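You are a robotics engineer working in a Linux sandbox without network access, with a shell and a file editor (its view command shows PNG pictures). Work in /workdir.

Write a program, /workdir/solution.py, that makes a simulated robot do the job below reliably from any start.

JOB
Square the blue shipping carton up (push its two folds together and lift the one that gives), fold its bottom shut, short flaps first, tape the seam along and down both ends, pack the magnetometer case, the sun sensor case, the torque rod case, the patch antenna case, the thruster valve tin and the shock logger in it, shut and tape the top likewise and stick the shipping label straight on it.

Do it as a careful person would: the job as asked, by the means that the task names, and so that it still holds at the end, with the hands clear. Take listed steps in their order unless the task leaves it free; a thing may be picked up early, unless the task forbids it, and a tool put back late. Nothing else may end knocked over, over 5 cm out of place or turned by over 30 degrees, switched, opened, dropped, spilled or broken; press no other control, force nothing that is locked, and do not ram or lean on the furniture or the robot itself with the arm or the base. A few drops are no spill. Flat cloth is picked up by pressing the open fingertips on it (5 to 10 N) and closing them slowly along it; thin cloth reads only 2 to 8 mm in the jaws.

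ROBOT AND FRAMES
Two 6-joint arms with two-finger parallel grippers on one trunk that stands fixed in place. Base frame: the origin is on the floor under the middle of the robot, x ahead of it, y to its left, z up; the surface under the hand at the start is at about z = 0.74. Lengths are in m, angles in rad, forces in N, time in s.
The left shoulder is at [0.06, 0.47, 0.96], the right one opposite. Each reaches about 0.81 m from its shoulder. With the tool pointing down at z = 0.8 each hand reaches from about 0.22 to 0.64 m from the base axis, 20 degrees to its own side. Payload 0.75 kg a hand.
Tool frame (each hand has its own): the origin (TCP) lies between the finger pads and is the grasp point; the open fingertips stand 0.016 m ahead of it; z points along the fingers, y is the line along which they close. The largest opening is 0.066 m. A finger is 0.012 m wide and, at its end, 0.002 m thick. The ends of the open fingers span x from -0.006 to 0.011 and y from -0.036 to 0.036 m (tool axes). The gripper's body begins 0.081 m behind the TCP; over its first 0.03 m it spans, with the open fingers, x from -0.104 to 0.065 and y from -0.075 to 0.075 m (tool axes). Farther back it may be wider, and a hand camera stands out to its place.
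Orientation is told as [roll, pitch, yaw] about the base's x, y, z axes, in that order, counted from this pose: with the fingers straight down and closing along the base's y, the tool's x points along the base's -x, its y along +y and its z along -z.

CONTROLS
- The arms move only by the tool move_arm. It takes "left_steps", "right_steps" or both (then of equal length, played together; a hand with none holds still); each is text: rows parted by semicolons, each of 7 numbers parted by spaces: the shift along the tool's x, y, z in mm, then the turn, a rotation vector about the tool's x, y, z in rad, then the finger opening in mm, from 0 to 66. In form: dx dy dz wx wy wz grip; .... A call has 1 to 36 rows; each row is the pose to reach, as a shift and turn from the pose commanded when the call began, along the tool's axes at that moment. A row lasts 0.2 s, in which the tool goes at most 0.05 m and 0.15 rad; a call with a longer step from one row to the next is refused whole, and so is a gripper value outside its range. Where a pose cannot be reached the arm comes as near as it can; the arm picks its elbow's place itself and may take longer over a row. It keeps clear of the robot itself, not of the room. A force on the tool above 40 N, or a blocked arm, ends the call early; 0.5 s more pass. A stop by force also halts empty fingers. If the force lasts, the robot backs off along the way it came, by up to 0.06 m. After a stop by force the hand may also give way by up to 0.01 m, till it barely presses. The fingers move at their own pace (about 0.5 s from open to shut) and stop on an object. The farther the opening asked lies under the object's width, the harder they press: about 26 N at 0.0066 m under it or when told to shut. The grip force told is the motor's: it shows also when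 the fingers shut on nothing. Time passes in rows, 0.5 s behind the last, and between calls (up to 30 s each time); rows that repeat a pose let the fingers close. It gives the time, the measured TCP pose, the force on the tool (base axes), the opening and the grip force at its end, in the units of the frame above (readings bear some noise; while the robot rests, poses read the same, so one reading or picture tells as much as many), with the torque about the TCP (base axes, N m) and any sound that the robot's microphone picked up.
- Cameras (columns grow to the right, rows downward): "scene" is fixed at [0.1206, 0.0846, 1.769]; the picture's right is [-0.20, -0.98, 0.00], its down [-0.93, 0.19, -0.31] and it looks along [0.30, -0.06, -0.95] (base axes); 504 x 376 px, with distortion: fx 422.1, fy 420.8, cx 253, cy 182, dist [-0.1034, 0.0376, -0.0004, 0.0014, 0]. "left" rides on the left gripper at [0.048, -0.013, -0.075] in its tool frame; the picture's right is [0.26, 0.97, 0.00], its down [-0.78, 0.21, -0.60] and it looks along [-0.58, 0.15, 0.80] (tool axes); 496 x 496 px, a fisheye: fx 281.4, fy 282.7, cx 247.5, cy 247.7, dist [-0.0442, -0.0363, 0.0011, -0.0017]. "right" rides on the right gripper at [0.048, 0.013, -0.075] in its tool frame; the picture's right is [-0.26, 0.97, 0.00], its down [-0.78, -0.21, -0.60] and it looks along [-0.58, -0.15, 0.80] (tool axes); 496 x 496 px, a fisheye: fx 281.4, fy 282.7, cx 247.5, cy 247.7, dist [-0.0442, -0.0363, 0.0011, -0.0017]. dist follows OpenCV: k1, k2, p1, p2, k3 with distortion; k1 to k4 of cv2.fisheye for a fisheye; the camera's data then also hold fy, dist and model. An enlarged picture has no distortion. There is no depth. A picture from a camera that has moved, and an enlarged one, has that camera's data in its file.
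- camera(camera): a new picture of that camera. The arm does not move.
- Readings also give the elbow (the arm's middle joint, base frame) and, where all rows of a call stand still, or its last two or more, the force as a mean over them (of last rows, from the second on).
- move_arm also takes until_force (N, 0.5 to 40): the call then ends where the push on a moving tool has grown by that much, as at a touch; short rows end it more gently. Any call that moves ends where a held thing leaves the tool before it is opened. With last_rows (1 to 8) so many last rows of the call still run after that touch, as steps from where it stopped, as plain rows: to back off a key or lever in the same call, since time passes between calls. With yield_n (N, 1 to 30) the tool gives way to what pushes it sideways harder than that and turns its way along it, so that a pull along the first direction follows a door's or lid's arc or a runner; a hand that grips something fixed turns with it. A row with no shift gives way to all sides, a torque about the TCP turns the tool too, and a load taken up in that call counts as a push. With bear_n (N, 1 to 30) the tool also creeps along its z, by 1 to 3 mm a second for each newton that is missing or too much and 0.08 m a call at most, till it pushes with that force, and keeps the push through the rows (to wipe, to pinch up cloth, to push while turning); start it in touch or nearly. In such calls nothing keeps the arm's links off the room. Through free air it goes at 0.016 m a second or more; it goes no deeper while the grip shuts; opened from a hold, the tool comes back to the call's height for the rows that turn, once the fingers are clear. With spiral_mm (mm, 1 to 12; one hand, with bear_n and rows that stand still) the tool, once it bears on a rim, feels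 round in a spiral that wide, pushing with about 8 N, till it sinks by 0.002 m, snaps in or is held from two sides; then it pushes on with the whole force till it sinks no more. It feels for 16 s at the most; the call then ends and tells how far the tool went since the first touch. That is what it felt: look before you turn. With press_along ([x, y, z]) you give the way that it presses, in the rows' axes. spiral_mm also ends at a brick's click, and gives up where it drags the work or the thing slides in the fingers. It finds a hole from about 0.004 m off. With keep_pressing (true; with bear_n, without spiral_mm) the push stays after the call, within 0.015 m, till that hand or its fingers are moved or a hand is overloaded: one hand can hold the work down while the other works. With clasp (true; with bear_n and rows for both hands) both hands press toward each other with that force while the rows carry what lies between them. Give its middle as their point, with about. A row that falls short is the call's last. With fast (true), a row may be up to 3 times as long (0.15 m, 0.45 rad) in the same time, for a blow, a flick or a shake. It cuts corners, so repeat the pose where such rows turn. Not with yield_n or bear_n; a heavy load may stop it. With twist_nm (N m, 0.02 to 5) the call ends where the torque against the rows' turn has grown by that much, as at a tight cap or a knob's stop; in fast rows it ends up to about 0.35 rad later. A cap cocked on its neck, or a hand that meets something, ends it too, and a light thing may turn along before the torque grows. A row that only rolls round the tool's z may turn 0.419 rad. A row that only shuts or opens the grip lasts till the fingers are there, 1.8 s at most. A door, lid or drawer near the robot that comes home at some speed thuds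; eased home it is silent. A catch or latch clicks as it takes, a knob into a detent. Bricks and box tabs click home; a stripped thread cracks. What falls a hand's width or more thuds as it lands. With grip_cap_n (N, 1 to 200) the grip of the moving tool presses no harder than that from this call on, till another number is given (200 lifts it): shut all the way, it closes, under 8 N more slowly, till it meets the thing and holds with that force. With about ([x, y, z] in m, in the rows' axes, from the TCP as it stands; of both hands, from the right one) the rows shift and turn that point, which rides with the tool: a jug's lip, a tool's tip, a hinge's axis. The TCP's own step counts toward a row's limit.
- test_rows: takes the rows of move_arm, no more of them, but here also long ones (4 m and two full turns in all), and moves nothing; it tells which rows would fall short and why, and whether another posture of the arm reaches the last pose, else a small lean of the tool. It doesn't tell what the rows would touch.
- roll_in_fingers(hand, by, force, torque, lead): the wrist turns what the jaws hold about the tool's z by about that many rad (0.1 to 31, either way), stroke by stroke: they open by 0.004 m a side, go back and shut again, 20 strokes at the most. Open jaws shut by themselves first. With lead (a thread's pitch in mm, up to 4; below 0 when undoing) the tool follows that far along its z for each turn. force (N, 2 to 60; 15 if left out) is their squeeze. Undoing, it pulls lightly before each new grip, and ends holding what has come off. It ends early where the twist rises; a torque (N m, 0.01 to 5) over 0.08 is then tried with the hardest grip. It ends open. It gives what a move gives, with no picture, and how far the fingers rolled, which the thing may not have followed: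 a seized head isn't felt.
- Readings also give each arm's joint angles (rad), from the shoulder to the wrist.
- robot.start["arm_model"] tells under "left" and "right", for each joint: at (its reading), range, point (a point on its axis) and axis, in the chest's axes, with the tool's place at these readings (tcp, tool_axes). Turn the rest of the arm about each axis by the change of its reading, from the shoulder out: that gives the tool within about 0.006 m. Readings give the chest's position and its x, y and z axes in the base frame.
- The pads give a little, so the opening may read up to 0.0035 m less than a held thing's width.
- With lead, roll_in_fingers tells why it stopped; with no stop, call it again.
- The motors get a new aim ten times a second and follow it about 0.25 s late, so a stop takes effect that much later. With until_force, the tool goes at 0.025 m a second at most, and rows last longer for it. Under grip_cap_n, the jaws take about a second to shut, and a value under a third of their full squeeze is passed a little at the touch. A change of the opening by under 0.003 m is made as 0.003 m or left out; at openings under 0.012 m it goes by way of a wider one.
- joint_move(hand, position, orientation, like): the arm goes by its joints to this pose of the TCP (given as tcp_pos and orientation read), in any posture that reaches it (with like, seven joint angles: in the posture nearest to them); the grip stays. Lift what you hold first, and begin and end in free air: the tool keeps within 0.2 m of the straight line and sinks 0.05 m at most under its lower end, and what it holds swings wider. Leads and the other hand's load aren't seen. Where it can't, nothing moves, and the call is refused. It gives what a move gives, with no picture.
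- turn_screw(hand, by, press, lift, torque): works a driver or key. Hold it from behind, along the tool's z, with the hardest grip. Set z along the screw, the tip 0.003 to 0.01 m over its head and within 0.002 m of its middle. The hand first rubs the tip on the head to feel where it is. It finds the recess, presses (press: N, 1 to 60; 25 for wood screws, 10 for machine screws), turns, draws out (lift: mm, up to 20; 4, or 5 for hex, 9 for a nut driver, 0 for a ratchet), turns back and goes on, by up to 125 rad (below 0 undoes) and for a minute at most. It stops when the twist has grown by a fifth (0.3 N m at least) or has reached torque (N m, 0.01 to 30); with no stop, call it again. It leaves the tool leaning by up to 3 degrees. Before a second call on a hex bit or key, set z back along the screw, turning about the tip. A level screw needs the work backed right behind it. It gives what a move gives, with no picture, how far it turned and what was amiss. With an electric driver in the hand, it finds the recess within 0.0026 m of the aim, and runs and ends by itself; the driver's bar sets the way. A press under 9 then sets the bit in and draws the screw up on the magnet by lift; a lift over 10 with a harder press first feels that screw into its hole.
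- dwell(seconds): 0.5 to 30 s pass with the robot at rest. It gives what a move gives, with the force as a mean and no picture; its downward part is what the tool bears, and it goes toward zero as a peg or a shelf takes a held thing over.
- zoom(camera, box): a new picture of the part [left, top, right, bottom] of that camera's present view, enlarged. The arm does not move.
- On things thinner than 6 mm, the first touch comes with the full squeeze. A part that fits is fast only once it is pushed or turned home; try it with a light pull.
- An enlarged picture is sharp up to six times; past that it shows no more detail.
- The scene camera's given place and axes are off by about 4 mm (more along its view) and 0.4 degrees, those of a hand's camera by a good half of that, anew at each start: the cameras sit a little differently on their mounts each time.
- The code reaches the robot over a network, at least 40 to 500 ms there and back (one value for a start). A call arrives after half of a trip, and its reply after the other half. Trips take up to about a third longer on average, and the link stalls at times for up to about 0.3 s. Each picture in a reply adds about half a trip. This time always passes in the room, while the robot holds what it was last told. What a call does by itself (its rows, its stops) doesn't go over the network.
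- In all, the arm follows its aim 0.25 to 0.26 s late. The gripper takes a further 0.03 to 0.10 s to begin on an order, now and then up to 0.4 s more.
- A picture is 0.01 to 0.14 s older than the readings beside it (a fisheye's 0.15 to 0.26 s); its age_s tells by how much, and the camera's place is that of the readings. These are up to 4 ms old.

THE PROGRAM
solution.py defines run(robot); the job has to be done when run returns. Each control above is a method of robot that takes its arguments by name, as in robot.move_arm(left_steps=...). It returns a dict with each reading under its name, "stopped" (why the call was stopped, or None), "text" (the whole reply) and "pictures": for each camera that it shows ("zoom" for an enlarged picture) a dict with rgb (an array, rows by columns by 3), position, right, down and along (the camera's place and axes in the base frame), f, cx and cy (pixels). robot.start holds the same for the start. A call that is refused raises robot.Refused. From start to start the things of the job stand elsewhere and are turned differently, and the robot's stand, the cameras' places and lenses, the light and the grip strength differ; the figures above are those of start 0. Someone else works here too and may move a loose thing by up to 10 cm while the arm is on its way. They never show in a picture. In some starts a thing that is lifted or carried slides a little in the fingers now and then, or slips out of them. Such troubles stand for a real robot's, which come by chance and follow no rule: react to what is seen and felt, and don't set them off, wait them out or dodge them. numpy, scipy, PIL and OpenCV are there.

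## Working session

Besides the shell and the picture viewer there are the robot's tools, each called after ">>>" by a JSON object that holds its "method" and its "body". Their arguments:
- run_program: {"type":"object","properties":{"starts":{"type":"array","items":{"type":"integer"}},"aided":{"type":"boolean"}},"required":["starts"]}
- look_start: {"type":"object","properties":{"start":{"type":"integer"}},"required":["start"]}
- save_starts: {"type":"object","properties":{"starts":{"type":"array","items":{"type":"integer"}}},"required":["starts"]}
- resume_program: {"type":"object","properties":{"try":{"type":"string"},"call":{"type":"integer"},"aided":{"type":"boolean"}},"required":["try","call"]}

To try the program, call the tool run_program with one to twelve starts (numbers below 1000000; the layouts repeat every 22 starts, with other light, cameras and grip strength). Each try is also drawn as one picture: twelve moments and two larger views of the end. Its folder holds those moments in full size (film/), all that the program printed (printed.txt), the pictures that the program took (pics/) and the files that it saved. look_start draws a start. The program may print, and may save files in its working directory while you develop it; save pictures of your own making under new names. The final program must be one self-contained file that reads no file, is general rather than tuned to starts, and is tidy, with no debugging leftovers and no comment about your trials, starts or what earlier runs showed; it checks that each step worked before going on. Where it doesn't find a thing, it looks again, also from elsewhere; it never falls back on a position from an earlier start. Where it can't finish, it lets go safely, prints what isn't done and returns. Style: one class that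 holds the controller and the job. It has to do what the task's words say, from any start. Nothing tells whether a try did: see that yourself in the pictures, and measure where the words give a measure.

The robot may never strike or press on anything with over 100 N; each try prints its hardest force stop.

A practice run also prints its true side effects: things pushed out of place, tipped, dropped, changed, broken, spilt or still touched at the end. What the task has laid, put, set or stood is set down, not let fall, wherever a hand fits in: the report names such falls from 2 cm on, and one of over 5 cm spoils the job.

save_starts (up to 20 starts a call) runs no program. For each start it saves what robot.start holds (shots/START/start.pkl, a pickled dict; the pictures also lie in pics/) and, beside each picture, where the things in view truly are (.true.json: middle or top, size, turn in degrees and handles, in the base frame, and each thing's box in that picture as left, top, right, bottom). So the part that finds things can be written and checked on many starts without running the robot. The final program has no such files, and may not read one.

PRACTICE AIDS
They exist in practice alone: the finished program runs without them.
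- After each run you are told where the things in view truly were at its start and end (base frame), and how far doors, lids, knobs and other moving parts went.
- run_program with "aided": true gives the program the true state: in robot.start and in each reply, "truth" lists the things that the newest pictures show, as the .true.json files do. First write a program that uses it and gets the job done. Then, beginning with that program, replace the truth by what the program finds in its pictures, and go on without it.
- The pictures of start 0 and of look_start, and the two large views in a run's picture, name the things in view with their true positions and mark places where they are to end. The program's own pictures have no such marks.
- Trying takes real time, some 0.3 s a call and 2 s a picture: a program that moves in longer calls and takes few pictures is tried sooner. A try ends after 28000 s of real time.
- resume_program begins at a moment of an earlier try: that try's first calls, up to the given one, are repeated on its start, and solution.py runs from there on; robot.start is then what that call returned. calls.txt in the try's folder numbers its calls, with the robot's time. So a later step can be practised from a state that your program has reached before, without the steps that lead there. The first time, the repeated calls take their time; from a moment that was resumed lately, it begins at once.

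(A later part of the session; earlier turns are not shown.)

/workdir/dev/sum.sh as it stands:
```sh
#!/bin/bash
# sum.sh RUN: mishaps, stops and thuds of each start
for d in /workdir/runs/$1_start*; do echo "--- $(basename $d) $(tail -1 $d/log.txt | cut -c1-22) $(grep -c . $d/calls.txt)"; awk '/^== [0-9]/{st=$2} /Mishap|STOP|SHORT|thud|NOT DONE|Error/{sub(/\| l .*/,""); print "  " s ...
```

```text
truly, at the end (base frame, m): blue shipping carton middle [0.433, 0.032, 0.792], turned -90.0 degrees; magnetometer case middle [0.385, -0.04, 0.761], turned -93.0 degrees; blue shipping carton inside top [0.346, 0.031, 0.748], turned -90.0 degrees; sun sensor case middle [0.466, 0.319, 0.753], turned -20.0 degrees; torque rod case middle [0.589, 0.176, 0.754], turned -20.0 degrees; patch antenna case middle [0.486, 0.456, 0.751], turned 139.0 degrees; thruster valve tin middle [0.39, 0.237, 0.756], turned 4.0 degrees; shock logger middle [0.347, 0.336, 0.75], turned 145.0 degrees; shipping label middle [0.727, -0.324, 0.815], turned -91.0 degrees
truly, parts that move: blue shipping carton left wall turns from 90 (shut) to 0 (open) degrees: 2 at the start, 2 to 92.1 on the way, 91.9 at the end; blue shipping carton left bottom flap turns from 90 (shut) to 0 (open) degrees: 0 at the start, 0 to 148.5 on the way, 89.8 at the end; blue shipping carton front bottom flap turns from 90 (shut) to 0 (open) degrees: 0 at the start, -0.3 to 90.3 on the way, 90.1 at the end; blue shipping carton left top flap turns from 90 (shut) to 0 (open) degrees: 0 at the start, 0 to 0 on the way, -0 at the end; blue shipping carton front top flap turns from 90 (shut) to 0 (open) degrees: 0 at the start, -0.2 to 3.2 on the way, -0.2 at the end; blue shipping carton back wall turns from 90 (shut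) to 0 (open) degrees: 178 at the start, 45 to 178 on the way, 88.1 at the end; blue shipping carton back bottom flap turns from 90 (shut) to 0 (open) degrees: 0 at the start, 0 to 90.3 on the way, 90 at the end; blue shipping carton back top flap turns from 90 (shut) to 0 (open) degrees: 0 at the start, -1.7 to 1.9 on the way, 1.4 at the end
NOT DONE pack the sun sensor case

start 1096: the program ran to its end; ended at 1499 s after 585 calls; force stops 0; side effects: none; picture: runs/139_start1096/film.png
truly, at the start (base frame, m): blue shipping carton middle [0.393, -0.013, 0.742], turned -91.0 degrees; magnetometer case middle [0.471, 0.161, 0.754], turned -173.0 degrees; blue shipping carton inside top [0.349, -0.012, 0.828], turned -91.0 degrees; sun sensor case middle [0.506, 0.271, 0.753], turned 82.0 degrees; torque rod case middle [0.605, 0.142, 0.754], turned 38.0 degrees; patch antenna case middle [0.33, 0.392, 0.751], turned -32.0 degrees; thruster valve tin middle [0.616, 0.33, 0.756], turned -165.0 degrees; shock logger middle [0.383, 0.209, 0.75], turned -49.0 degrees; shipping label middle [0.769, -0.404, 0.815], turned -67.0 degrees; blue shipping carton back wall middle [0.389, -0.182, 0.752], turned to 178.0 degrees (shut 90.0, open 0.0); blue shipping carton back bottom flap middle [0.295, -0.18, 0.752], turned to 0.0 degrees (shut 90.0, open 0.0); blue shipping carton front bottom flap middle [0.299, -0.011, 0.742], turned to 0.0 degrees (shut 90.0, open 0.0); blue shipping carton left bottom flap middle [0.304, 0.025, 0.749], turned to 0.0 degrees (shut 90.0, open 0.0); blue shipping carton left wall middle [0.394, 0.022, 0.749], turned to 2.0 degrees (shut 90.0, open 0.0); blue shipping carton back top flap middle [0.483, -0.185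, 0.752], turned to 0.0 degrees (shut 90.0, open 0.0); blue shipping carton front top flap middle [0.487, -0.015, 0.742], turned to 0.0 degrees (shut 90.0, open 0.0)
truly, at the end (base frame, m): blue shipping carton middle [0.4, -0.029, 0.792], turned -31.0 degrees; magnetometer case middle [0.44, -0.111, 0.761], turned -35.0 degrees; blue shipping carton inside top [0.356, -0.103, 0.748], turned -31.0 degrees; sun sensor case middle [0.37, -0.066, 0.758], turned -31.0 degrees; torque rod case middle [0.391, -0.161, 0.761], turned -25.0 degrees; patch antenna case middle [0.297, -0.027, 0.758], turned -25.0 degrees; thruster valve tin middle [0.325, -0.129, 0.759], turned 78.0 degrees; shock logger middle [0.268, -0.092, 0.757], turned 152.0 degrees; shipping label middle [0.33, -0.132, 0.845], turned 59.0 degrees
truly, parts that move: blue shipping carton back wall turns from 90 (shut) to 0 (open) degrees: 178 at the start, 45 to 178 on the way, 89.1 at the end; blue shipping carton back bottom flap turns from 90 (shut) to 0 (open) degrees: 0 at the start, 0 to 90.4 on the way, 90 at the end; blue shipping carton front bottom flap turns from 90 (shut) to 0 (open) degrees: 0 at the start, -0.5 to 90.3 on the way, 90 at the end; blue shipping carton left bottom flap turns from 90 (shut) to 0 (open) degrees: 0 at the start, 0 to 151.2 on the way, 89.8 at the end; blue shipping carton left wall turns from 90 (shut) to 0 (open) degrees: 2 at the start, 2 to 92.1 on the way, 90.9 at the end; blue shipping carton back top flap turns from 90 (shut) to 0 (open) degrees: 0 at the start, -0.8 to 90.3 on the way, 90 at the end; blue shipping carton front top flap turns from 90 (shut) to 0 (open) degrees: 0 at the start, 0 to 90.3 on the way, 90.1 at the end; blue shipping carton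 left top flap turns from 90 (shut) to 0 (open) degrees: 0 at the start, 0 to 143.6 on the way, 89.8 at the end

start 1038: the program ran to its end; ended at 1100 s after 478 calls; force stops 0; side effects: none; picture: runs/139_start1038/film.png
truly, at the start (base frame, m): blue shipping carton middle [0.355, 0.014, 0.742], turned -77.0 degrees; magnetometer case middle [0.452, 0.347, 0.754], turned 130.0 degrees; blue shipping carton inside top [0.311, 0.004, 0.828], turned -77.0 degrees; sun sensor case middle [0.295, 0.361, 0.753], turned -83.0 degrees; torque rod case middle [0.651, 0.191, 0.754], turned -94.0 degrees; patch antenna case middle [0.435, 0.251, 0.751], turned -99.0 degrees; thruster valve tin middle [0.584, 0.301, 0.756], turned -6.0 degrees; shock logger middle [0.367, 0.467, 0.75], turned 113.0 degrees; shipping label middle [0.728, -0.36, 0.815], turned -74.0 degrees; blue shipping carton left bottom flap middle [0.259, 0.028, 0.749], turned to 0.0 degrees (shut 90.0, open 0.0); blue shipping carton front bottom flap middle [0.263, -0.007, 0.742], turned to 0.0 degrees (shut 90.0, open 0.0); blue shipping carton left wall middle [0.347, 0.048, 0.749], turned to 2.0 degrees (shut 90.0, open 0.0); blue shipping carton back bottom flap middle [0.301, -0.173, 0.752], turned to 0.0 degrees (shut 90.0, open 0.0); blue shipping carton back wall middle [0.392, -0.152, 0.752], turned to 178.0 degrees (shut 90.0, open 0.0); blue shipping carton left top flap middle [0.435, 0.068, 0.749], turned to 0.0 degrees (shut 90.0, open 0.0); blue shipping carton front top flap middle [0.446, 0.034, 0.742], turned to 0.0 degrees (shut 90.0, open 0.0)
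truly, at the end (base frame, m): blue shipping carton middle [0.436, 0.038, 0.792], turned -89.0 degrees; magnetometer case middle [0.453, 0.374, 0.754], turned -14.0 degrees; blue shipping carton inside top [0.349, 0.036, 0.748], turned -89.0 degrees; sun sensor case middle [0.295, 0.361, 0.753], turned -83.0 degrees; torque rod case middle [0.564, 0.194, 0.754], turned -91.0 degrees; patch antenna case middle [0.435, 0.251, 0.751], turned -99.0 degrees; thruster valve tin middle [0.584, 0.301, 0.756], turned -6.0 degrees; shock logger middle [0.367, 0.467, 0.75], turned 113.0 degrees; shipping label middle [0.728, -0.36, 0.815], turned -74.0 degrees
truly, parts that move: blue shipping carton left bottom flap turns from 90 (shut) to 0 (open) degrees: 0 at the start, 0 to 148.1 on the way, 89.8 at the end; blue shipping carton front bottom flap turns from 90 (shut) to 0 (open) degrees: 0 at the start, -0.2 to 90.3 on the way, 90.1 at the end; blue shipping carton left wall turns from 90 (shut) to 0 (open) degrees: 2 at the start, 2 to 92.1 on the way, 92 at the end; blue shipping carton back bottom flap turns from 90 (shut) to 0 (open) degrees: 0 at the start, -0.1 to 90.3 on the way, 90 at the end; blue shipping carton back wall turns from 90 (shut) to 0 (open) degrees: 178 at the start, 45 to 178 on the way, 88 at the end; blue shipping carton left top flap turns from 90 (shut) to 0 (open) degrees: 0 at the start, 0 to 0 on the way, 0 at the end; blue shipping carton front top flap turns from 90 (shut) to 0 (open) degrees: 0 at the start, 0 to 3 on the way, 0.2 at the end; blue shipping carton back top flap turns from 90 (shut) to 0 (open) degrees: 0 at the start, -0.2 to 1.9 on the way, 1 at the end
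NOT DONE pack the magnetometer case

start 1026: the program ran to its end; ended at 1465 s after 577 calls; force stops 0; side effects: none; picture: runs/139_start1026/film.png
truly, at the start (base frame, m): blue shipping carton middle [0.348, 0.043, 0.742], turned -75.0 degrees; magnetometer case middle [0.558, 0.055, 0.754], turned -70.0 degrees; blue shipping carton inside top [0.305, 0.031, 0.828], turned -75.0 degrees; sun sensor case middle [0.383, 0.255, 0.753], turned -149.0 degrees; torque rod case middle [0.477, 0.344, 0.754], turned 107.0 degrees; patch antenna case middle [0.612, 0.171, 0.751], turned -87.0 degrees; thruster valve tin middle [0.632, 0.355, 0.756], turned 150.0 degrees; shock logger middle [0.368, 0.363, 0.75], turned -15.0 degrees; shipping label middle [0.734, -0.352, 0.815], turned -64.0 degrees; blue shipping carton back wall middle [0.391, -0.121, 0.752], turned to 178.0 degrees (shut 90.0, open 0.0); blue shipping carton left wall middle [0.339, 0.077, 0.749], turned to 2.0 degrees (shut 90.0, open 0.0); blue shipping carton back bottom flap middle [0.301, -0.145, 0.752], turned to 0.0 degrees (shut 90.0, open 0.0); blue shipping carton front bottom flap middle [0.257, 0.019, 0.742], turned to 0.0 degrees (shut 90.0, open 0.0); blue shipping carton left bottom flap middle [0.252, 0.054, 0.749], turned to 0.0 degrees (shut 90.0, open 0.0); blue shipping carton back top flap middle [0.482, -0.097, 0.752], turned to 0.0 degrees (shut 90.0, open 0.0); blue shipping carton front top flap middle [0.438, 0.067, 0.742], turned to 0.0 degrees (shut 90.0, open 0.0)
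truly, at the end (base frame, m): blue shipping carton middle [0.395, -0.032, 0.792], turned -33.0 degrees; magnetometer case middle [0.43, -0.11, 0.761], turned -31.0 degrees; blue shipping carton inside top [0.348, -0.104, 0.748], turned -33.0 degrees; sun sensor case middle [0.365, -0.062, 0.758], turned 148.0 degrees; torque rod case middle [0.383, -0.164, 0.761], turned 150.0 degrees; patch antenna case middle [0.305, -0.029, 0.758], turned 147.0 degrees; thruster valve tin middle [0.316, -0.125, 0.761], turned 21.0 degrees; shock logger middle [0.263, -0.085, 0.757], turned -31.0 degrees; shipping label middle [0.322, -0.138, 0.845], turned 58.0 degrees
truly, parts that move: blue shipping carton back wall turns from 90 (shut) to 0 (open) degrees: 178 at the start, 45 to 178 on the way, 89 at the end; blue shipping carton left wall turns from 90 (shut) to 0 (open) degrees: 2 at the start, 2 to 98.1 on the way, 91 at the end; blue shipping carton back bottom flap turns from 90 (shut) to 0 (open) degrees: 0 at the start, 0 to 90.3 on the way, 90 at the end; blue shipping carton front bottom flap turns from 90 (shut) to 0 (open) degrees: 0 at the start, 0 to 90.3 on the way, 90 at the end; blue shipping carton left bottom flap turns from 90 (shut) to 0 (open) degrees: 0 at the start, 0 to 150.1 on the way, 89.7 at the end; blue shipping carton back top flap turns from 90 (shut) to 0 (open) degrees: 0 at the start, -2.5 to 90.3 on the way, 89.9 at the end; blue shipping carton front top flap turns from 90 (shut) to 0 (open) degrees: 0 at the start, -0.1 to 90.3 on the way, 90.2 at the end; blue shipping carton left top flap turns from 90 (shut) to 0 (open) degrees: 0 at the start, 0 to 143.6 on the way, 89.9 at the end

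start 1077: the program ran to its end; ended at 1587 s after 670 calls; force stops 0; side effects: none; picture: runs/139_start1077/film.png
truly, at the start (base frame, m): blue shipping carton middle [0.449, -0.066, 0.742], turned -106.0 degrees; magnetometer case middle [0.417, 0.339, 0.754], turned -150.0 degrees; blue shipping carton inside top [0.406, -0.053, 0.828], turned -106.0 degrees; sun sensor case middle [0.548, 0.326, 0.753], turned 133.0 degrees; torque rod case middle [0.59, 0.104, 0.754], turned -58.0 degrees; patch antenna case middle [0.491, 0.129, 0.751], turned 123.0 degrees; thruster valve tin middle [0.309, 0.13, 0.756], turned 179.0 degrees; shock logger middle [0.398, 0.216, 0.75], turned 135.0 degrees; shipping label middle [0.776, -0.411, 0.815], turned -110.0 degrees; blue shipping carton back bottom flap middle [0.311, -0.202, 0.752], turned to 0.0 degrees (shut 90.0, open 0.0); blue shipping carton front bottom flap middle [0.359, -0.039, 0.742], turned to 0.0 degrees (shut 90.0, open 0.0); blue shipping carton left bottom flap middle [0.373, -0.007, 0.749], turned to 0.0 degrees (shut 90.0, open 0.0); blue shipping carton back wall middle [0.401, -0.229, 0.752], turned to 178.0 degrees (shut 90.0, open 0.0); blue shipping carton right bottom flap middle [0.305, -0.237, 0.745], turned to -0.0 degrees (shut 90.0, open 0.0); blue shipping carton left wall middle [0.459, -0.032, 0.749], turned to 2.0 degrees (shut 90.0, open 0.0); blue shipping carton right wall middle [0.392, -0.263, 0.745], turned to 2.0 degrees (shut 90.0, open 0.0)
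truly, at the end (base frame, m): blue shipping carton middle [0.394, -0.03, 0.792], turned -32.0 degrees; magnetometer case middle [0.432, -0.114, 0.761], turned -36.0 degrees; blue shipping carton inside top [0.348, -0.103, 0.748], turned -32.0 degrees; sun sensor case middle [0.368, -0.067, 0.758], turned -32.0 degrees; torque rod case middle [0.387, -0.164, 0.761], turned -33.0 degrees; patch antenna case middle [0.295, -0.024, 0.758], turned 63.0 degrees; thruster valve tin middle [0.315, -0.127, 0.761], turned 54.0 degrees; shock logger middle [0.263, -0.088, 0.757], turned -33.0 degrees; shipping label middle [0.324, -0.132, 0.846], turned 57.0 degrees
truly, parts that move: blue shipping carton back bottom flap turns from 90 (shut) to 0 (open) degrees: 0 at the start, -1.2 to 90.3 on the way, 90 at the end; blue shipping carton front bottom flap turns from 90 (shut) to 0 (open) degrees: 0 at the start, -1.3 to 90.3 on the way, 90 at the end; blue shipping carton left bottom flap turns from 90 (shut) to 0 (open) degrees: 0 at the start, 0 to 149.2 on the way, 89.7 at the end; blue shipping carton back wall turns from 90 (shut) to 0 (open) degrees: 178 at the start, 45 to 178 on the way, 89.2 at the end; blue shipping carton right bottom flap turns from 90 (shut) to 0 (open) degrees: -0 at the start, -0 to 149.1 on the way, 89.7 at the end; blue shipping carton left wall turns from 90 (shut) to 0 (open) degrees: 2 at the start, 2 to 92.1 on the way, 90.9 at the end; blue shipping carton right wall turns from 90 (shut) to 0 (open) degrees: 2 at the start, 2 to 135 on the way, 90.8 at the end; blue shipping carton left top flap turns from 90 (shut) to 0 (open) degrees: 0 at the start, 0 to 143.6 on the way, 89.9 at the end

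start 133: the program ran to its end; ended at 1596 s after 625 calls; force stops 0; side effects: none; picture: runs/139_start133/film.png
truly, at the start (base frame, m): blue shipping carton middle [0.402, -0.063, 0.742], turned -87.0 degrees; magnetometer case middle [0.589, 0.076, 0.754], turned 91.0 degrees; blue shipping carton inside top [0.357, -0.066, 0.828], turned -87.0 degrees; sun sensor case middle [0.314, 0.209, 0.753], turned -7.0 degrees; torque rod case middle [0.447, 0.349, 0.754], turned 2.0 degrees; patch antenna case middle [0.415, 0.176, 0.751], turned 110.0 degrees; thruster valve tin middle [0.501, 0.227, 0.756], turned -138.0 degrees; shock logger middle [0.319, 0.351, 0.75], turned 152.0 degrees; shipping label middle [0.68, -0.469, 0.815], turned -72.0 degrees; blue shipping carton back bottom flap middle [0.318, -0.238, 0.752], turned to 0.0 degrees (shut 90.0, open 0.0); blue shipping carton front bottom flap middle [0.308, -0.069, 0.742], turned to 0.0 degrees (shut 90.0, open 0.0); blue shipping carton left bottom flap middle [0.31, -0.034, 0.749], turned to 0.0 degrees (shut 90.0, open 0.0); blue shipping carton back wall middle [0.412, -0.233, 0.752], turned to 178.0 degrees (shut 90.0, open 0.0); blue shipping carton left wall middle [0.4, -0.028, 0.749], turned to 2.0 degrees (shut 90.0, open 0.0); blue shipping carton back top flap middle [0.506, -0.228, 0.752], turned to 0.0 degrees (shut 90.0, open 0.0); blue shipping carton front top flap middle [0.496, -0.058, 0.742], turned to 0.0 degrees (shut 90.0, open 0.0)
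truly, at the end (base frame, m): blue shipping carton middle [0.397, -0.024, 0.792], turned -31.0 degrees; magnetometer case middle [0.432, -0.104, 0.761], turned 151.0 degrees; blue shipping carton inside top [0.353, -0.099, 0.748], turned -31.0 degrees; sun sensor case middle [0.367, -0.057, 0.758], turned 149.0 degrees; torque rod case middle [0.387, -0.157, 0.761], turned 155.0 degrees; patch antenna case middle [0.3, -0.021, 0.758], turned -26.0 degrees; thruster valve tin middle [0.319, -0.124, 0.761], turned 100.0 degrees; shock logger middle [0.26, -0.08, 0.757], turned 143.0 degrees; shipping label middle [0.332, -0.131, 0.846], turned 59.0 degrees; red tape gun middle [0.435, -0.492, 0.769], turned 22.0 degrees
truly, parts that move: blue shipping carton back bottom flap turns from 90 (shut) to 0 (open) degrees: 0 at the start, -0.2 to 90.4 on the way, 90 at the end; blue shipping carton front bottom flap turns from 90 (shut) to 0 (open) degrees: 0 at the start, -0.2 to 90.3 on the way, 90 at the end; blue shipping carton left bottom flap turns from 90 (shut) to 0 (open) degrees: 0 at the start, 0 to 149.9 on the way, 89.7 at the end; blue shipping carton back wall turns from 90 (shut) to 0 (open) degrees: 178 at the start, 45 to 178 on the way, 89.3 at the end; blue shipping carton left wall turns from 90 (shut) to 0 (open) degrees: 2 at the start, 2 to 92.1 on the way, 90.7 at the end; blue shipping carton back top flap turns from 90 (shut) to 0 (open) degrees: 0 at the start, -1.9 to 90.3 on the way, 89.9 at the end; blue shipping carton front top flap turns from 90 (shut) to 0 (open) degrees: 0 at the start, -0.1 to 90.3 on the way, 90.1 at the end; blue shipping carton left top flap turns from 90 (shut) to 0 (open) degrees: 0 at the start, 0 to 143.6 on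 the way, 89.8 at the end

start 1053: the program ran to its end; ended at 1468 s after 586 calls; force stops 0; side effects: none; picture: runs/139_start1053/film.png
truly, at the start (base frame, m): blue shipping carton middle [0.42, 0.055, 0.742], turned -90.0 degrees; magnetometer case middle [0.599, 0.328, 0.754], turned -18.0 degrees; blue shipping carton inside top [0.375, 0.055, 0.828], turned -90.0 degrees; sun sensor case middle [0.32, 0.26, 0.753], turned -2.0 degrees; torque rod case middle [0.616, 0.216, 0.754], turned -130.0 degrees; patch antenna case middle [0.436, 0.402, 0.751], turned 171.0 degrees; thruster valve tin middle [0.58, 0.42, 0.756], turned 146.0 degrees; shock logger middle [0.416, 0.295, 0.75], turned 76.0 degrees; shipping label middle [0.685, -0.35, 0.815], turned -90.0 degrees; blue shipping carton front bottom flap middle [0.326, 0.055, 0.742], turned to 0.0 degrees (shut 90.0, open 0.0); blue shipping carton back bottom flap middle [0.326, -0.115, 0.752], turned to 0.0 degrees (shut 90.0, open 0.0); blue shipping carton left bottom flap middle [0.33, 0.09, 0.749], turned to 0.0 degrees (shut 90.0, open 0.0); blue shipping carton right bottom flap middle [0.33, -0.15, 0.745], turned to -0.0 degrees (shut 90.0, open 0.0); blue shipping carton back wall middle [0.42, -0.115, 0.752], turned to 178.0 degrees (shut 90.0, open 0.0); blue shipping carton left wall middle [0.42, 0.09, 0.749], turned to 2.0 degrees (shut 90.0, open 0.0); blue shipping carton right wall middle [0.42, -0.15, 0.745], turned to 2.0 degrees (shut 90.0, open 0.0)
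truly, at the end (base frame, m): blue shipping carton middle [0.393, -0.029, 0.792], turned -31.0 degrees; magnetometer case middle [0.432, -0.112, 0.761], turned 145.0 degrees; blue shipping carton inside top [0.349, -0.103, 0.748], turned -31.0 degrees; sun sensor case middle [0.362, -0.062, 0.758], turned -32.0 degrees; torque rod case middle [0.385, -0.163, 0.761], turned 155.0 degrees; patch antenna case middle [0.296, -0.026, 0.758], turned 155.0 degrees; thruster valve tin middle [0.317, -0.131, 0.759], turned -148.0 degrees; shock logger middle [0.264, -0.091, 0.757], turned -29.0 degrees; shipping label middle [0.329, -0.134, 0.845], turned 59.0 degrees
truly, parts that move: blue shipping carton front bottom flap turns from 90 (shut) to 0 (open) degrees: 0 at the start, -0.5 to 90.3 on the way, 90 at the end; blue shipping carton back bottom flap turns from 90 (shut) to 0 (open) degrees: 0 at the start, 0 to 90.3 on the way, 90 at the end; blue shipping carton left bottom flap turns from 90 (shut) to 0 (open) degrees: 0 at the start, 0 to 148.9 on the way, 89.7 at the end; blue shipping carton right bottom flap turns from 90 (shut) to 0 (open) degrees: -0 at the start, -0 to 148.8 on the way, 89.7 at the end; blue shipping carton back wall turns from 90 (shut) to 0 (open) degrees: 178 at the start, 45 to 178 on the way, 89.2 at the end; blue shipping carton left wall turns from 90 (shut) to 0 (open) degrees: 2 at the start, 2 to 92.1 on the way, 90.8 at the end; blue shipping carton right wall turns from 90 (shut) to 0 (open) degrees: 2 at the start, 2 to 135 on the way, 90.8 at the end; blue shipping carton left top flap turns from 90 (shut) to 0 (open) degrees: 0 at the start, 0 to 143.6 on the way, 89.9 at the end

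start 1029: the program ran to its end; ended at 656 s after 401 calls; force stops 0; side effects: none; picture: runs/139_start1029/film.png
truly, at the start (base frame, m): blue shipping carton middle [0.501, -0.066, 0.742], turned -78.0 degrees; magnetometer case middle [0.482, 0.399, 0.754], turned 148.0 degrees; blue shipping carton inside top [0.457, -0.075, 0.828], turned -78.0 degrees; sun sensor case middle [0.303, 0.098, 0.753], turned -88.0 degrees; torque rod case middle [0.501, 0.192, 0.754], turned 58.0 degrees; patch antenna case middle [0.373, 0.236, 0.751], turned 124.0 degrees; thruster valve tin middle [0.568, 0.302, 0.756], turned -62.0 degrees; shock logger middle [0.382, 0.395, 0.75], turned -60.0 degrees; shipping label middle [0.682, -0.434, 0.815], turned -72.0 degrees; blue shipping carton left bottom flap middle [0.406, -0.05, 0.749], turned to 0.0 degrees (shut 90.0, open 0.0); blue shipping carton front bottom flap middle [0.409, -0.086, 0.742], turned to 0.0 degrees (shut 90.0, open 0.0); blue shipping carton back bottom flap middle [0.445, -0.252, 0.752], turned to 0.0 degrees (shut 90.0, open 0.0); blue shipping carton left wall middle [0.494, -0.032, 0.749], turned to 2.0 degrees (shut 90.0, open 0.0); blue shipping carton right bottom flap middle [0.456, -0.285, 0.745], turned to -0.0 degrees (shut 90.0, open 0.0); blue shipping carton back wall middle [0.536, -0.232, 0.752], turned to 178.0 degrees (shut 90.0, open 0.0); blue shipping carton left top flap middle [0.582, -0.013, 0.749], turned to 0.0 degrees (shut 90.0, open 0.0)
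truly, at the end (base frame, m): blue shipping carton middle [0.462, 0.131, 0.742], turned -81.0 degrees; magnetometer case middle [0.482, 0.399, 0.754], turned 148.0 degrees; blue shipping carton inside top [0.418, 0.123, 0.828], turned -81.0 degrees; sun sensor case middle [0.467, 0.299, 0.753], turned 157.0 degrees; torque rod case middle [0.586, 0.476, 0.754], turned 0.0 degrees; patch antenna case middle [0.371, 0.265, 0.751], turned 102.0 degrees; thruster valve tin middle [0.568, 0.302, 0.756], turned -62.0 degrees; shock logger middle [0.382, 0.395, 0.75], turned -60.0 degrees; shipping label middle [0.682, -0.434, 0.815], turned -72.0 degrees
truly, parts that move: blue shipping carton left bottom flap turns from 90 (shut) to 0 (open) degrees: 0 at the start, 0 to 0 on the way, 0 at the end; blue shipping carton front bottom flap turns from 90 (shut) to 0 (open) degrees: 0 at the start, 0 to 0.5 on the way, 0.5 at the end; blue shipping carton back bottom flap turns from 90 (shut) to 0 (open) degrees: 0 at the start, 0 to 0 on the way, 0 at the end; blue shipping carton left wall turns from 90 (shut) to 0 (open) degrees: 2 at the start, 2 to 79.9 on the way, 24.1 at the end; blue shipping carton right bottom flap turns from 90 (shut) to 0 (open) degrees: -0 at the start, -0 to -0 on the way, -0 at the end; blue shipping carton back wall turns from 90 (shut) to 0 (open) degrees: 178 at the start, 100.1 to 178 on the way, 155.9 at the end; blue shipping carton left top flap turns from 90 (shut) to 0 (open) degrees: 0 at the start, 0 to 0 on the way, 0 at the end; blue shipping carton front top flap turns from 90 (shut) to 0 (open) degrees: 0 at the start, 0 to 0.9 on the way, 0.8 at the end
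NOT DONE square the carton up

start 1013: the program ran to its end; ended at 1617 s after 663 calls; force stops 0; side effects: none; picture: runs/139_start1013/film.png
truly, at the start (base frame, m): blue shipping carton middle [0.402, -0.063, 0.742], turned -87.0 degrees; magnetometer case middle [0.589, 0.076, 0.754], turned 91.0 degrees; blue shipping carton inside top [0.357, -0.066, 0.828], turned -87.0 degrees; sun sensor case middle [0.314, 0.209, 0.753], turned -7.0 degrees; torque rod case middle [0.447, 0.349, 0.754], turned 2.0 degrees; patch antenna case middle [0.415, 0.176, 0.751], turned 110.0 degrees; thruster valve tin middle [0.501, 0.227, 0.756], turned -138.0 degrees; shock logger middle [0.319, 0.351, 0.75], turned 152.0 degrees; shipping label middle [0.68, -0.469, 0.815], turned -72.0 degrees; blue shipping carton back bottom flap middle [0.318, -0.238, 0.752], turned to 0.0 degrees (shut 90.0, open 0.0); blue shipping carton front bottom flap middle [0.308, -0.069, 0.742], turned to 0.0 degrees (shut 90.0, open 0.0); blue shipping carton left bottom flap middle [0.31, -0.034, 0.749], turned to 0.0 degrees (shut 90.0, open 0.0); blue shipping carton back wall middle [0.412, -0.233, 0.752], turned to 178.0 degrees (shut 90.0, open 0.0); blue shipping carton left wall middle [0.4, -0.028, 0.749], turned to 2.0 degrees (shut 90.0, open 0.0); blue shipping carton back top flap middle [0.506, -0.228, 0.752], turned to 0.0 degrees (shut 90.0, open 0.0); blue shipping carton front top flap middle [0.496, -0.058, 0.742], turned to 0.0 degrees (shut 90.0, open 0.0)
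truly, at the end (base frame, m): blue shipping carton middle [0.39, -0.024, 0.792], turned -32.0 degrees; magnetometer case middle [0.423, -0.108, 0.761], turned 150.0 degrees; blue shipping carton inside top [0.344, -0.098, 0.748], turned -32.0 degrees; sun sensor case middle [0.363, -0.065, 0.756], turned 148.0 degrees; torque rod case middle [0.378, -0.159, 0.761], turned 155.0 degrees; patch antenna case middle [0.293, -0.023, 0.758], turned 156.0 degrees; thruster valve tin middle [0.312, -0.124, 0.761], turned 95.0 degrees; shock logger middle [0.261, -0.087, 0.757], turned 144.0 degrees; shipping label middle [0.318, -0.128, 0.845], turned 58.0 degrees; red tape gun middle [0.434, -0.492, 0.769], turned 21.0 degrees
truly, parts that move: blue shipping carton back bottom flap turns from 90 (shut) to 0 (open) degrees: 0 at the start, 0 to 90.3 on the way, 90 at the end; blue shipping carton front bottom flap turns from 90 (shut) to 0 (open) degrees: 0 at the start, -0.2 to 90.3 on the way, 90 at the end; blue shipping carton left bottom flap turns from 90 (shut) to 0 (open) degrees: 0 at the start, 0 to 150.3 on the way, 89.8 at the end; blue shipping carton back wall turns from 90 (shut) to 0 (open) degrees: 178 at the start, 45 to 178 on the way, 89.4 at the end; blue shipping carton left wall turns from 90 (shut) to 0 (open) degrees: 2 at the start, 2 to 92.1 on the way, 90.6 at the end; blue shipping carton back top flap turns from 90 (shut) to 0 (open) degrees: 0 at the start, -1.4 to 90.3 on the way, 90 at the end; blue shipping carton front top flap turns from 90 (shut) to 0 (open) degrees: 0 at the start, -0.3 to 90.3 on the way, 90.2 at the end; blue shipping carton left top flap turns from 90 (shut) to 0 (open) degrees: 0 at the start, 0 to 143.6 on the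 way, 89.9 at the end
```

```bash
cd /workdir; dev/sum.sh 139 | cut -c1-220 | head -120
```

```text
--- 139_start1013 [663] t=1617 end | l [ 663
--- 139_start1026 [577] t=1465 end | l [ 577
  7: SHORT 271 ["left hand out of reach, approached as far as the arm can: row 20 (row 20: the arm can't take that pose from this posture; short by 0.029 m and 0.122 rad)"]
  7: SHORT 279 ["left hand out of reach, approached as far as the arm can: row 22 (row 22: the arm can't take that pose from this posture; short by 0.02 m and 0.07 rad)"]
  7: SHORT 296 ["left hand out of reach, approached as far as the arm can: row 22 (row 22: the arm can't take that pose from this posture; short by 0.029 m and 0.105 rad)"]
  7: SHORT 300 ["right hand out of reach, approached as far as the arm can: row 17 (row 17: the arm can't take that pose from this posture; short by 0.013 m and 0.052 rad)"]
--- 139_start1029 [401] t=653 end | l [0 401
  2: [73] t=117 STOP stopped in row 7 (left hand): the held thing left the tool; the commanded pose is now the measured o 
  2: Mishap: the torque rod case slipped out of the left hand.
  3: Mishap: the carton is nowhere to be seen.
  3: Mishap: the carton is nowhere to be seen.
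  3: Mishap: the carton is nowhere to be seen.
  3: Mishap: the carton is nowhere to be seen.
  3: NOT DONE square the carton up
--- 139_start1038 [478] t=1100 end | l [ 478
  8: SHORT 307 ['left hand out of reach, approached as far as the arm can: row 15 (row 15: the arm would meet the other arm; short by 0.02 m and 0.052 rad)']
  8: SHORT 310 ['left hand out of reach, approached as far as the arm can: row 1 (row 1: the arm would meet the other arm; short by 0.023 m and 0.052 rad)']
  8: SHORT 313 ['left hand out of reach, approached as far as the arm can: row 1 (row 1: the arm would meet the other arm; short by 0.023 m and 0.052 rad)']
  8: Mishap: the left hand was stopped on its way.
  8: SHORT 348 ['left hand out of reach, approached as far as the arm can: row 29 (row 29: the arm would meet the other arm; short by 0.032 m and 0.035 rad)']
  8: SHORT 351 ['left hand out of reach, approached as far as the arm can: row 1 (row 1: the arm would meet the other arm; short by 0.029 m and 0.035 rad)']
  8: SHORT 354 ['left hand out of reach, approached as far as the arm can: row 1 (row 1: the arm would meet the other arm; short by 0.032 m and 0.035 rad)']
  8: Mishap: the left hand was stopped on its way.
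  8: Mishap: the carton is nowhere to be seen.
  8: SHORT 454 ['left hand out of reach, approached as far as the arm can: row 25 (row 25: the arm would meet the other arm; short by 0.024 m and 0.035 rad)']
  8: SHORT 457 ['left hand out of reach, approached as far as the arm can: row 1 (row 1: the arm would meet the other arm; short by 0.024 m and 0.035 rad)']
  8: SHORT 460 ['left hand out of reach, approached as far as the arm can: row 1 (row 1: the arm would meet the other arm; short by 0.024 m and 0.035 rad)']
  8: Mishap: the left hand was stopped on its way.
  8: NOT DONE pack the magnetometer case
  8: SHORT 463 ['right hand out of reach, approached as far as the arm can: row 1 (row 1: the arm would meet the other arm; short by 0.004 m and 0.0 rad)']
--- 139_start1053 [586] t=1467 end | l [ 586
  8: Mishap: the fingers don't get round the magnetometer case.
--- 139_start1061 [520] t=1122 end | l [ 519
  8: SHORT 306 ['left hand out of reach, approached as far as the arm can: row 23 (row 23: the arm would meet the other arm; short by 0.012 m and 0.035 rad)']
  8: SHORT 309 ['left hand out of reach, approached as far as the arm can: row 1 (row 1: the arm would meet the other arm; short by 0.015 m and 0.052 rad)']
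  8: Mishap: it found no way there; nothing moved.
  9: SHORT 367 ['left hand out of reach, approached as far as the arm can: row 30 (row 30: the arm would meet the other arm; short by 0.009 m and 0.035 rad)']
  9: SHORT 370 ['left hand out of reach, approached as far as the arm can: row 1 (row 1: the arm would meet the other arm; short by 0.01 m and 0.035 rad)']
  9: SHORT 373 ['left hand out of reach, approached as far as the arm can: row 1 (row 1: the arm would meet the other arm; short by 0.011 m and 0.035 rad)']
  9: Mishap: the left hand was stopped on its way.
  9: SHORT 376 ['right hand out of reach, approached as far as the arm can: row 1 (row 1: the arm would meet the other arm; short by 0.004 m and 0.0 rad)']
  9: SHORT 414 ['left hand out of reach, approached as far as the arm can: row 15 (row 15: the arm would meet the other arm; short by 0.003 m and 0.0 rad)']
  9: SHORT 418 ['left hand out of reach, approached as far as the arm can: row 1 (row 1: the arm would meet the other arm; short by 0.024 m and 0.017 rad)']
  9: Mishap: something is in the way of the sun sensor case.
  9: SHORT 457 ['left hand out of reach, approached as far as the arm can: row 16 (row 16: the arm would meet the other arm; short by 0.006 m and 0.017 rad)']
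  9: SHORT 460 ['left hand out of reach, approached as far as the arm can: row 1 (row 1: the arm would meet the other arm; short by 0.006 m and 0.017 rad)']
  9: SHORT 463 ['left hand out of reach, approached as far as the arm can: row 1 (row 1: the arm would meet the other arm; short by 0.008 m and 0.017 rad)']
  9: Mishap: the left hand was stopped on its way.
  9: SHORT 504 ['left hand out of reach, approached as far as the arm can: row 1 (row 1: the arm would meet the other arm; short by 0.012 m and 0.0 rad)']
  9: Mishap: something is in the way of the sun sensor case.
  9: NOT DONE pack the sun sensor case
--- 139_start1064 [622] t=1018 end | l [ 622
  0: Mishap: the sun sensor case is nowhere to be seen.
  0: Mishap: the sun sensor case is nowhere to be seen.
  0: Mishap: the sun sensor case is nowhere to be seen.
  0: Mishap: the sun sensor case is nowhere to be seen.
  0: NOT DONE find the things
--- 139_start1077 [670] t=1587 end | l [ 670
  2: Mishap: the thruster valve tin isn't between the fingers.
  3: Mishap: the left hand can't reach [ 0.4  -0.11  0.77].
--- 139_start1084 [606] t=1506 end | l [ 606
  12: Mishap: the thruster valve tin isn't between the fingers.
--- 139_start1096 [585] t=1499 end | l [ 585
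  4: SHORT 110 ["right hand out of reach, approached as far as the arm can: row 17 (row 17: the arm can't take that pose from this posture; short by 0.005 m and 0.017 rad)"]
  7: SHORT 306 ["right hand out of reach, approached as far as the arm can: row 15 (row 15: the arm can't take that pose from this posture; short by 0.004 m and 0.017 rad)"]
--- 139_start133 [625] t=1596 end | l [ 625
  2: [53] t=94 STOP stopped in row 7 (left hand): the held thing left the tool; the commanded pose is now the measured o 
  2: Mishap: the patch antenna case slipped out of the left hand.
  3: Mishap: the left hand can't reach [ 0.39 -0.09  0.7 ].
--- 139_start138 [256] t=377 end | l [0 256
  1: Mishap: the left hand's camera doesn't show the carton.
  1: Mishap: the left hand's camera doesn't show the carton.
  1: Mishap: the left hand's camera doesn't show the carton.
  1: Mishap: the left hand's camera doesn't show the carton.
  1: NOT DONE check the arms by their cameras
```

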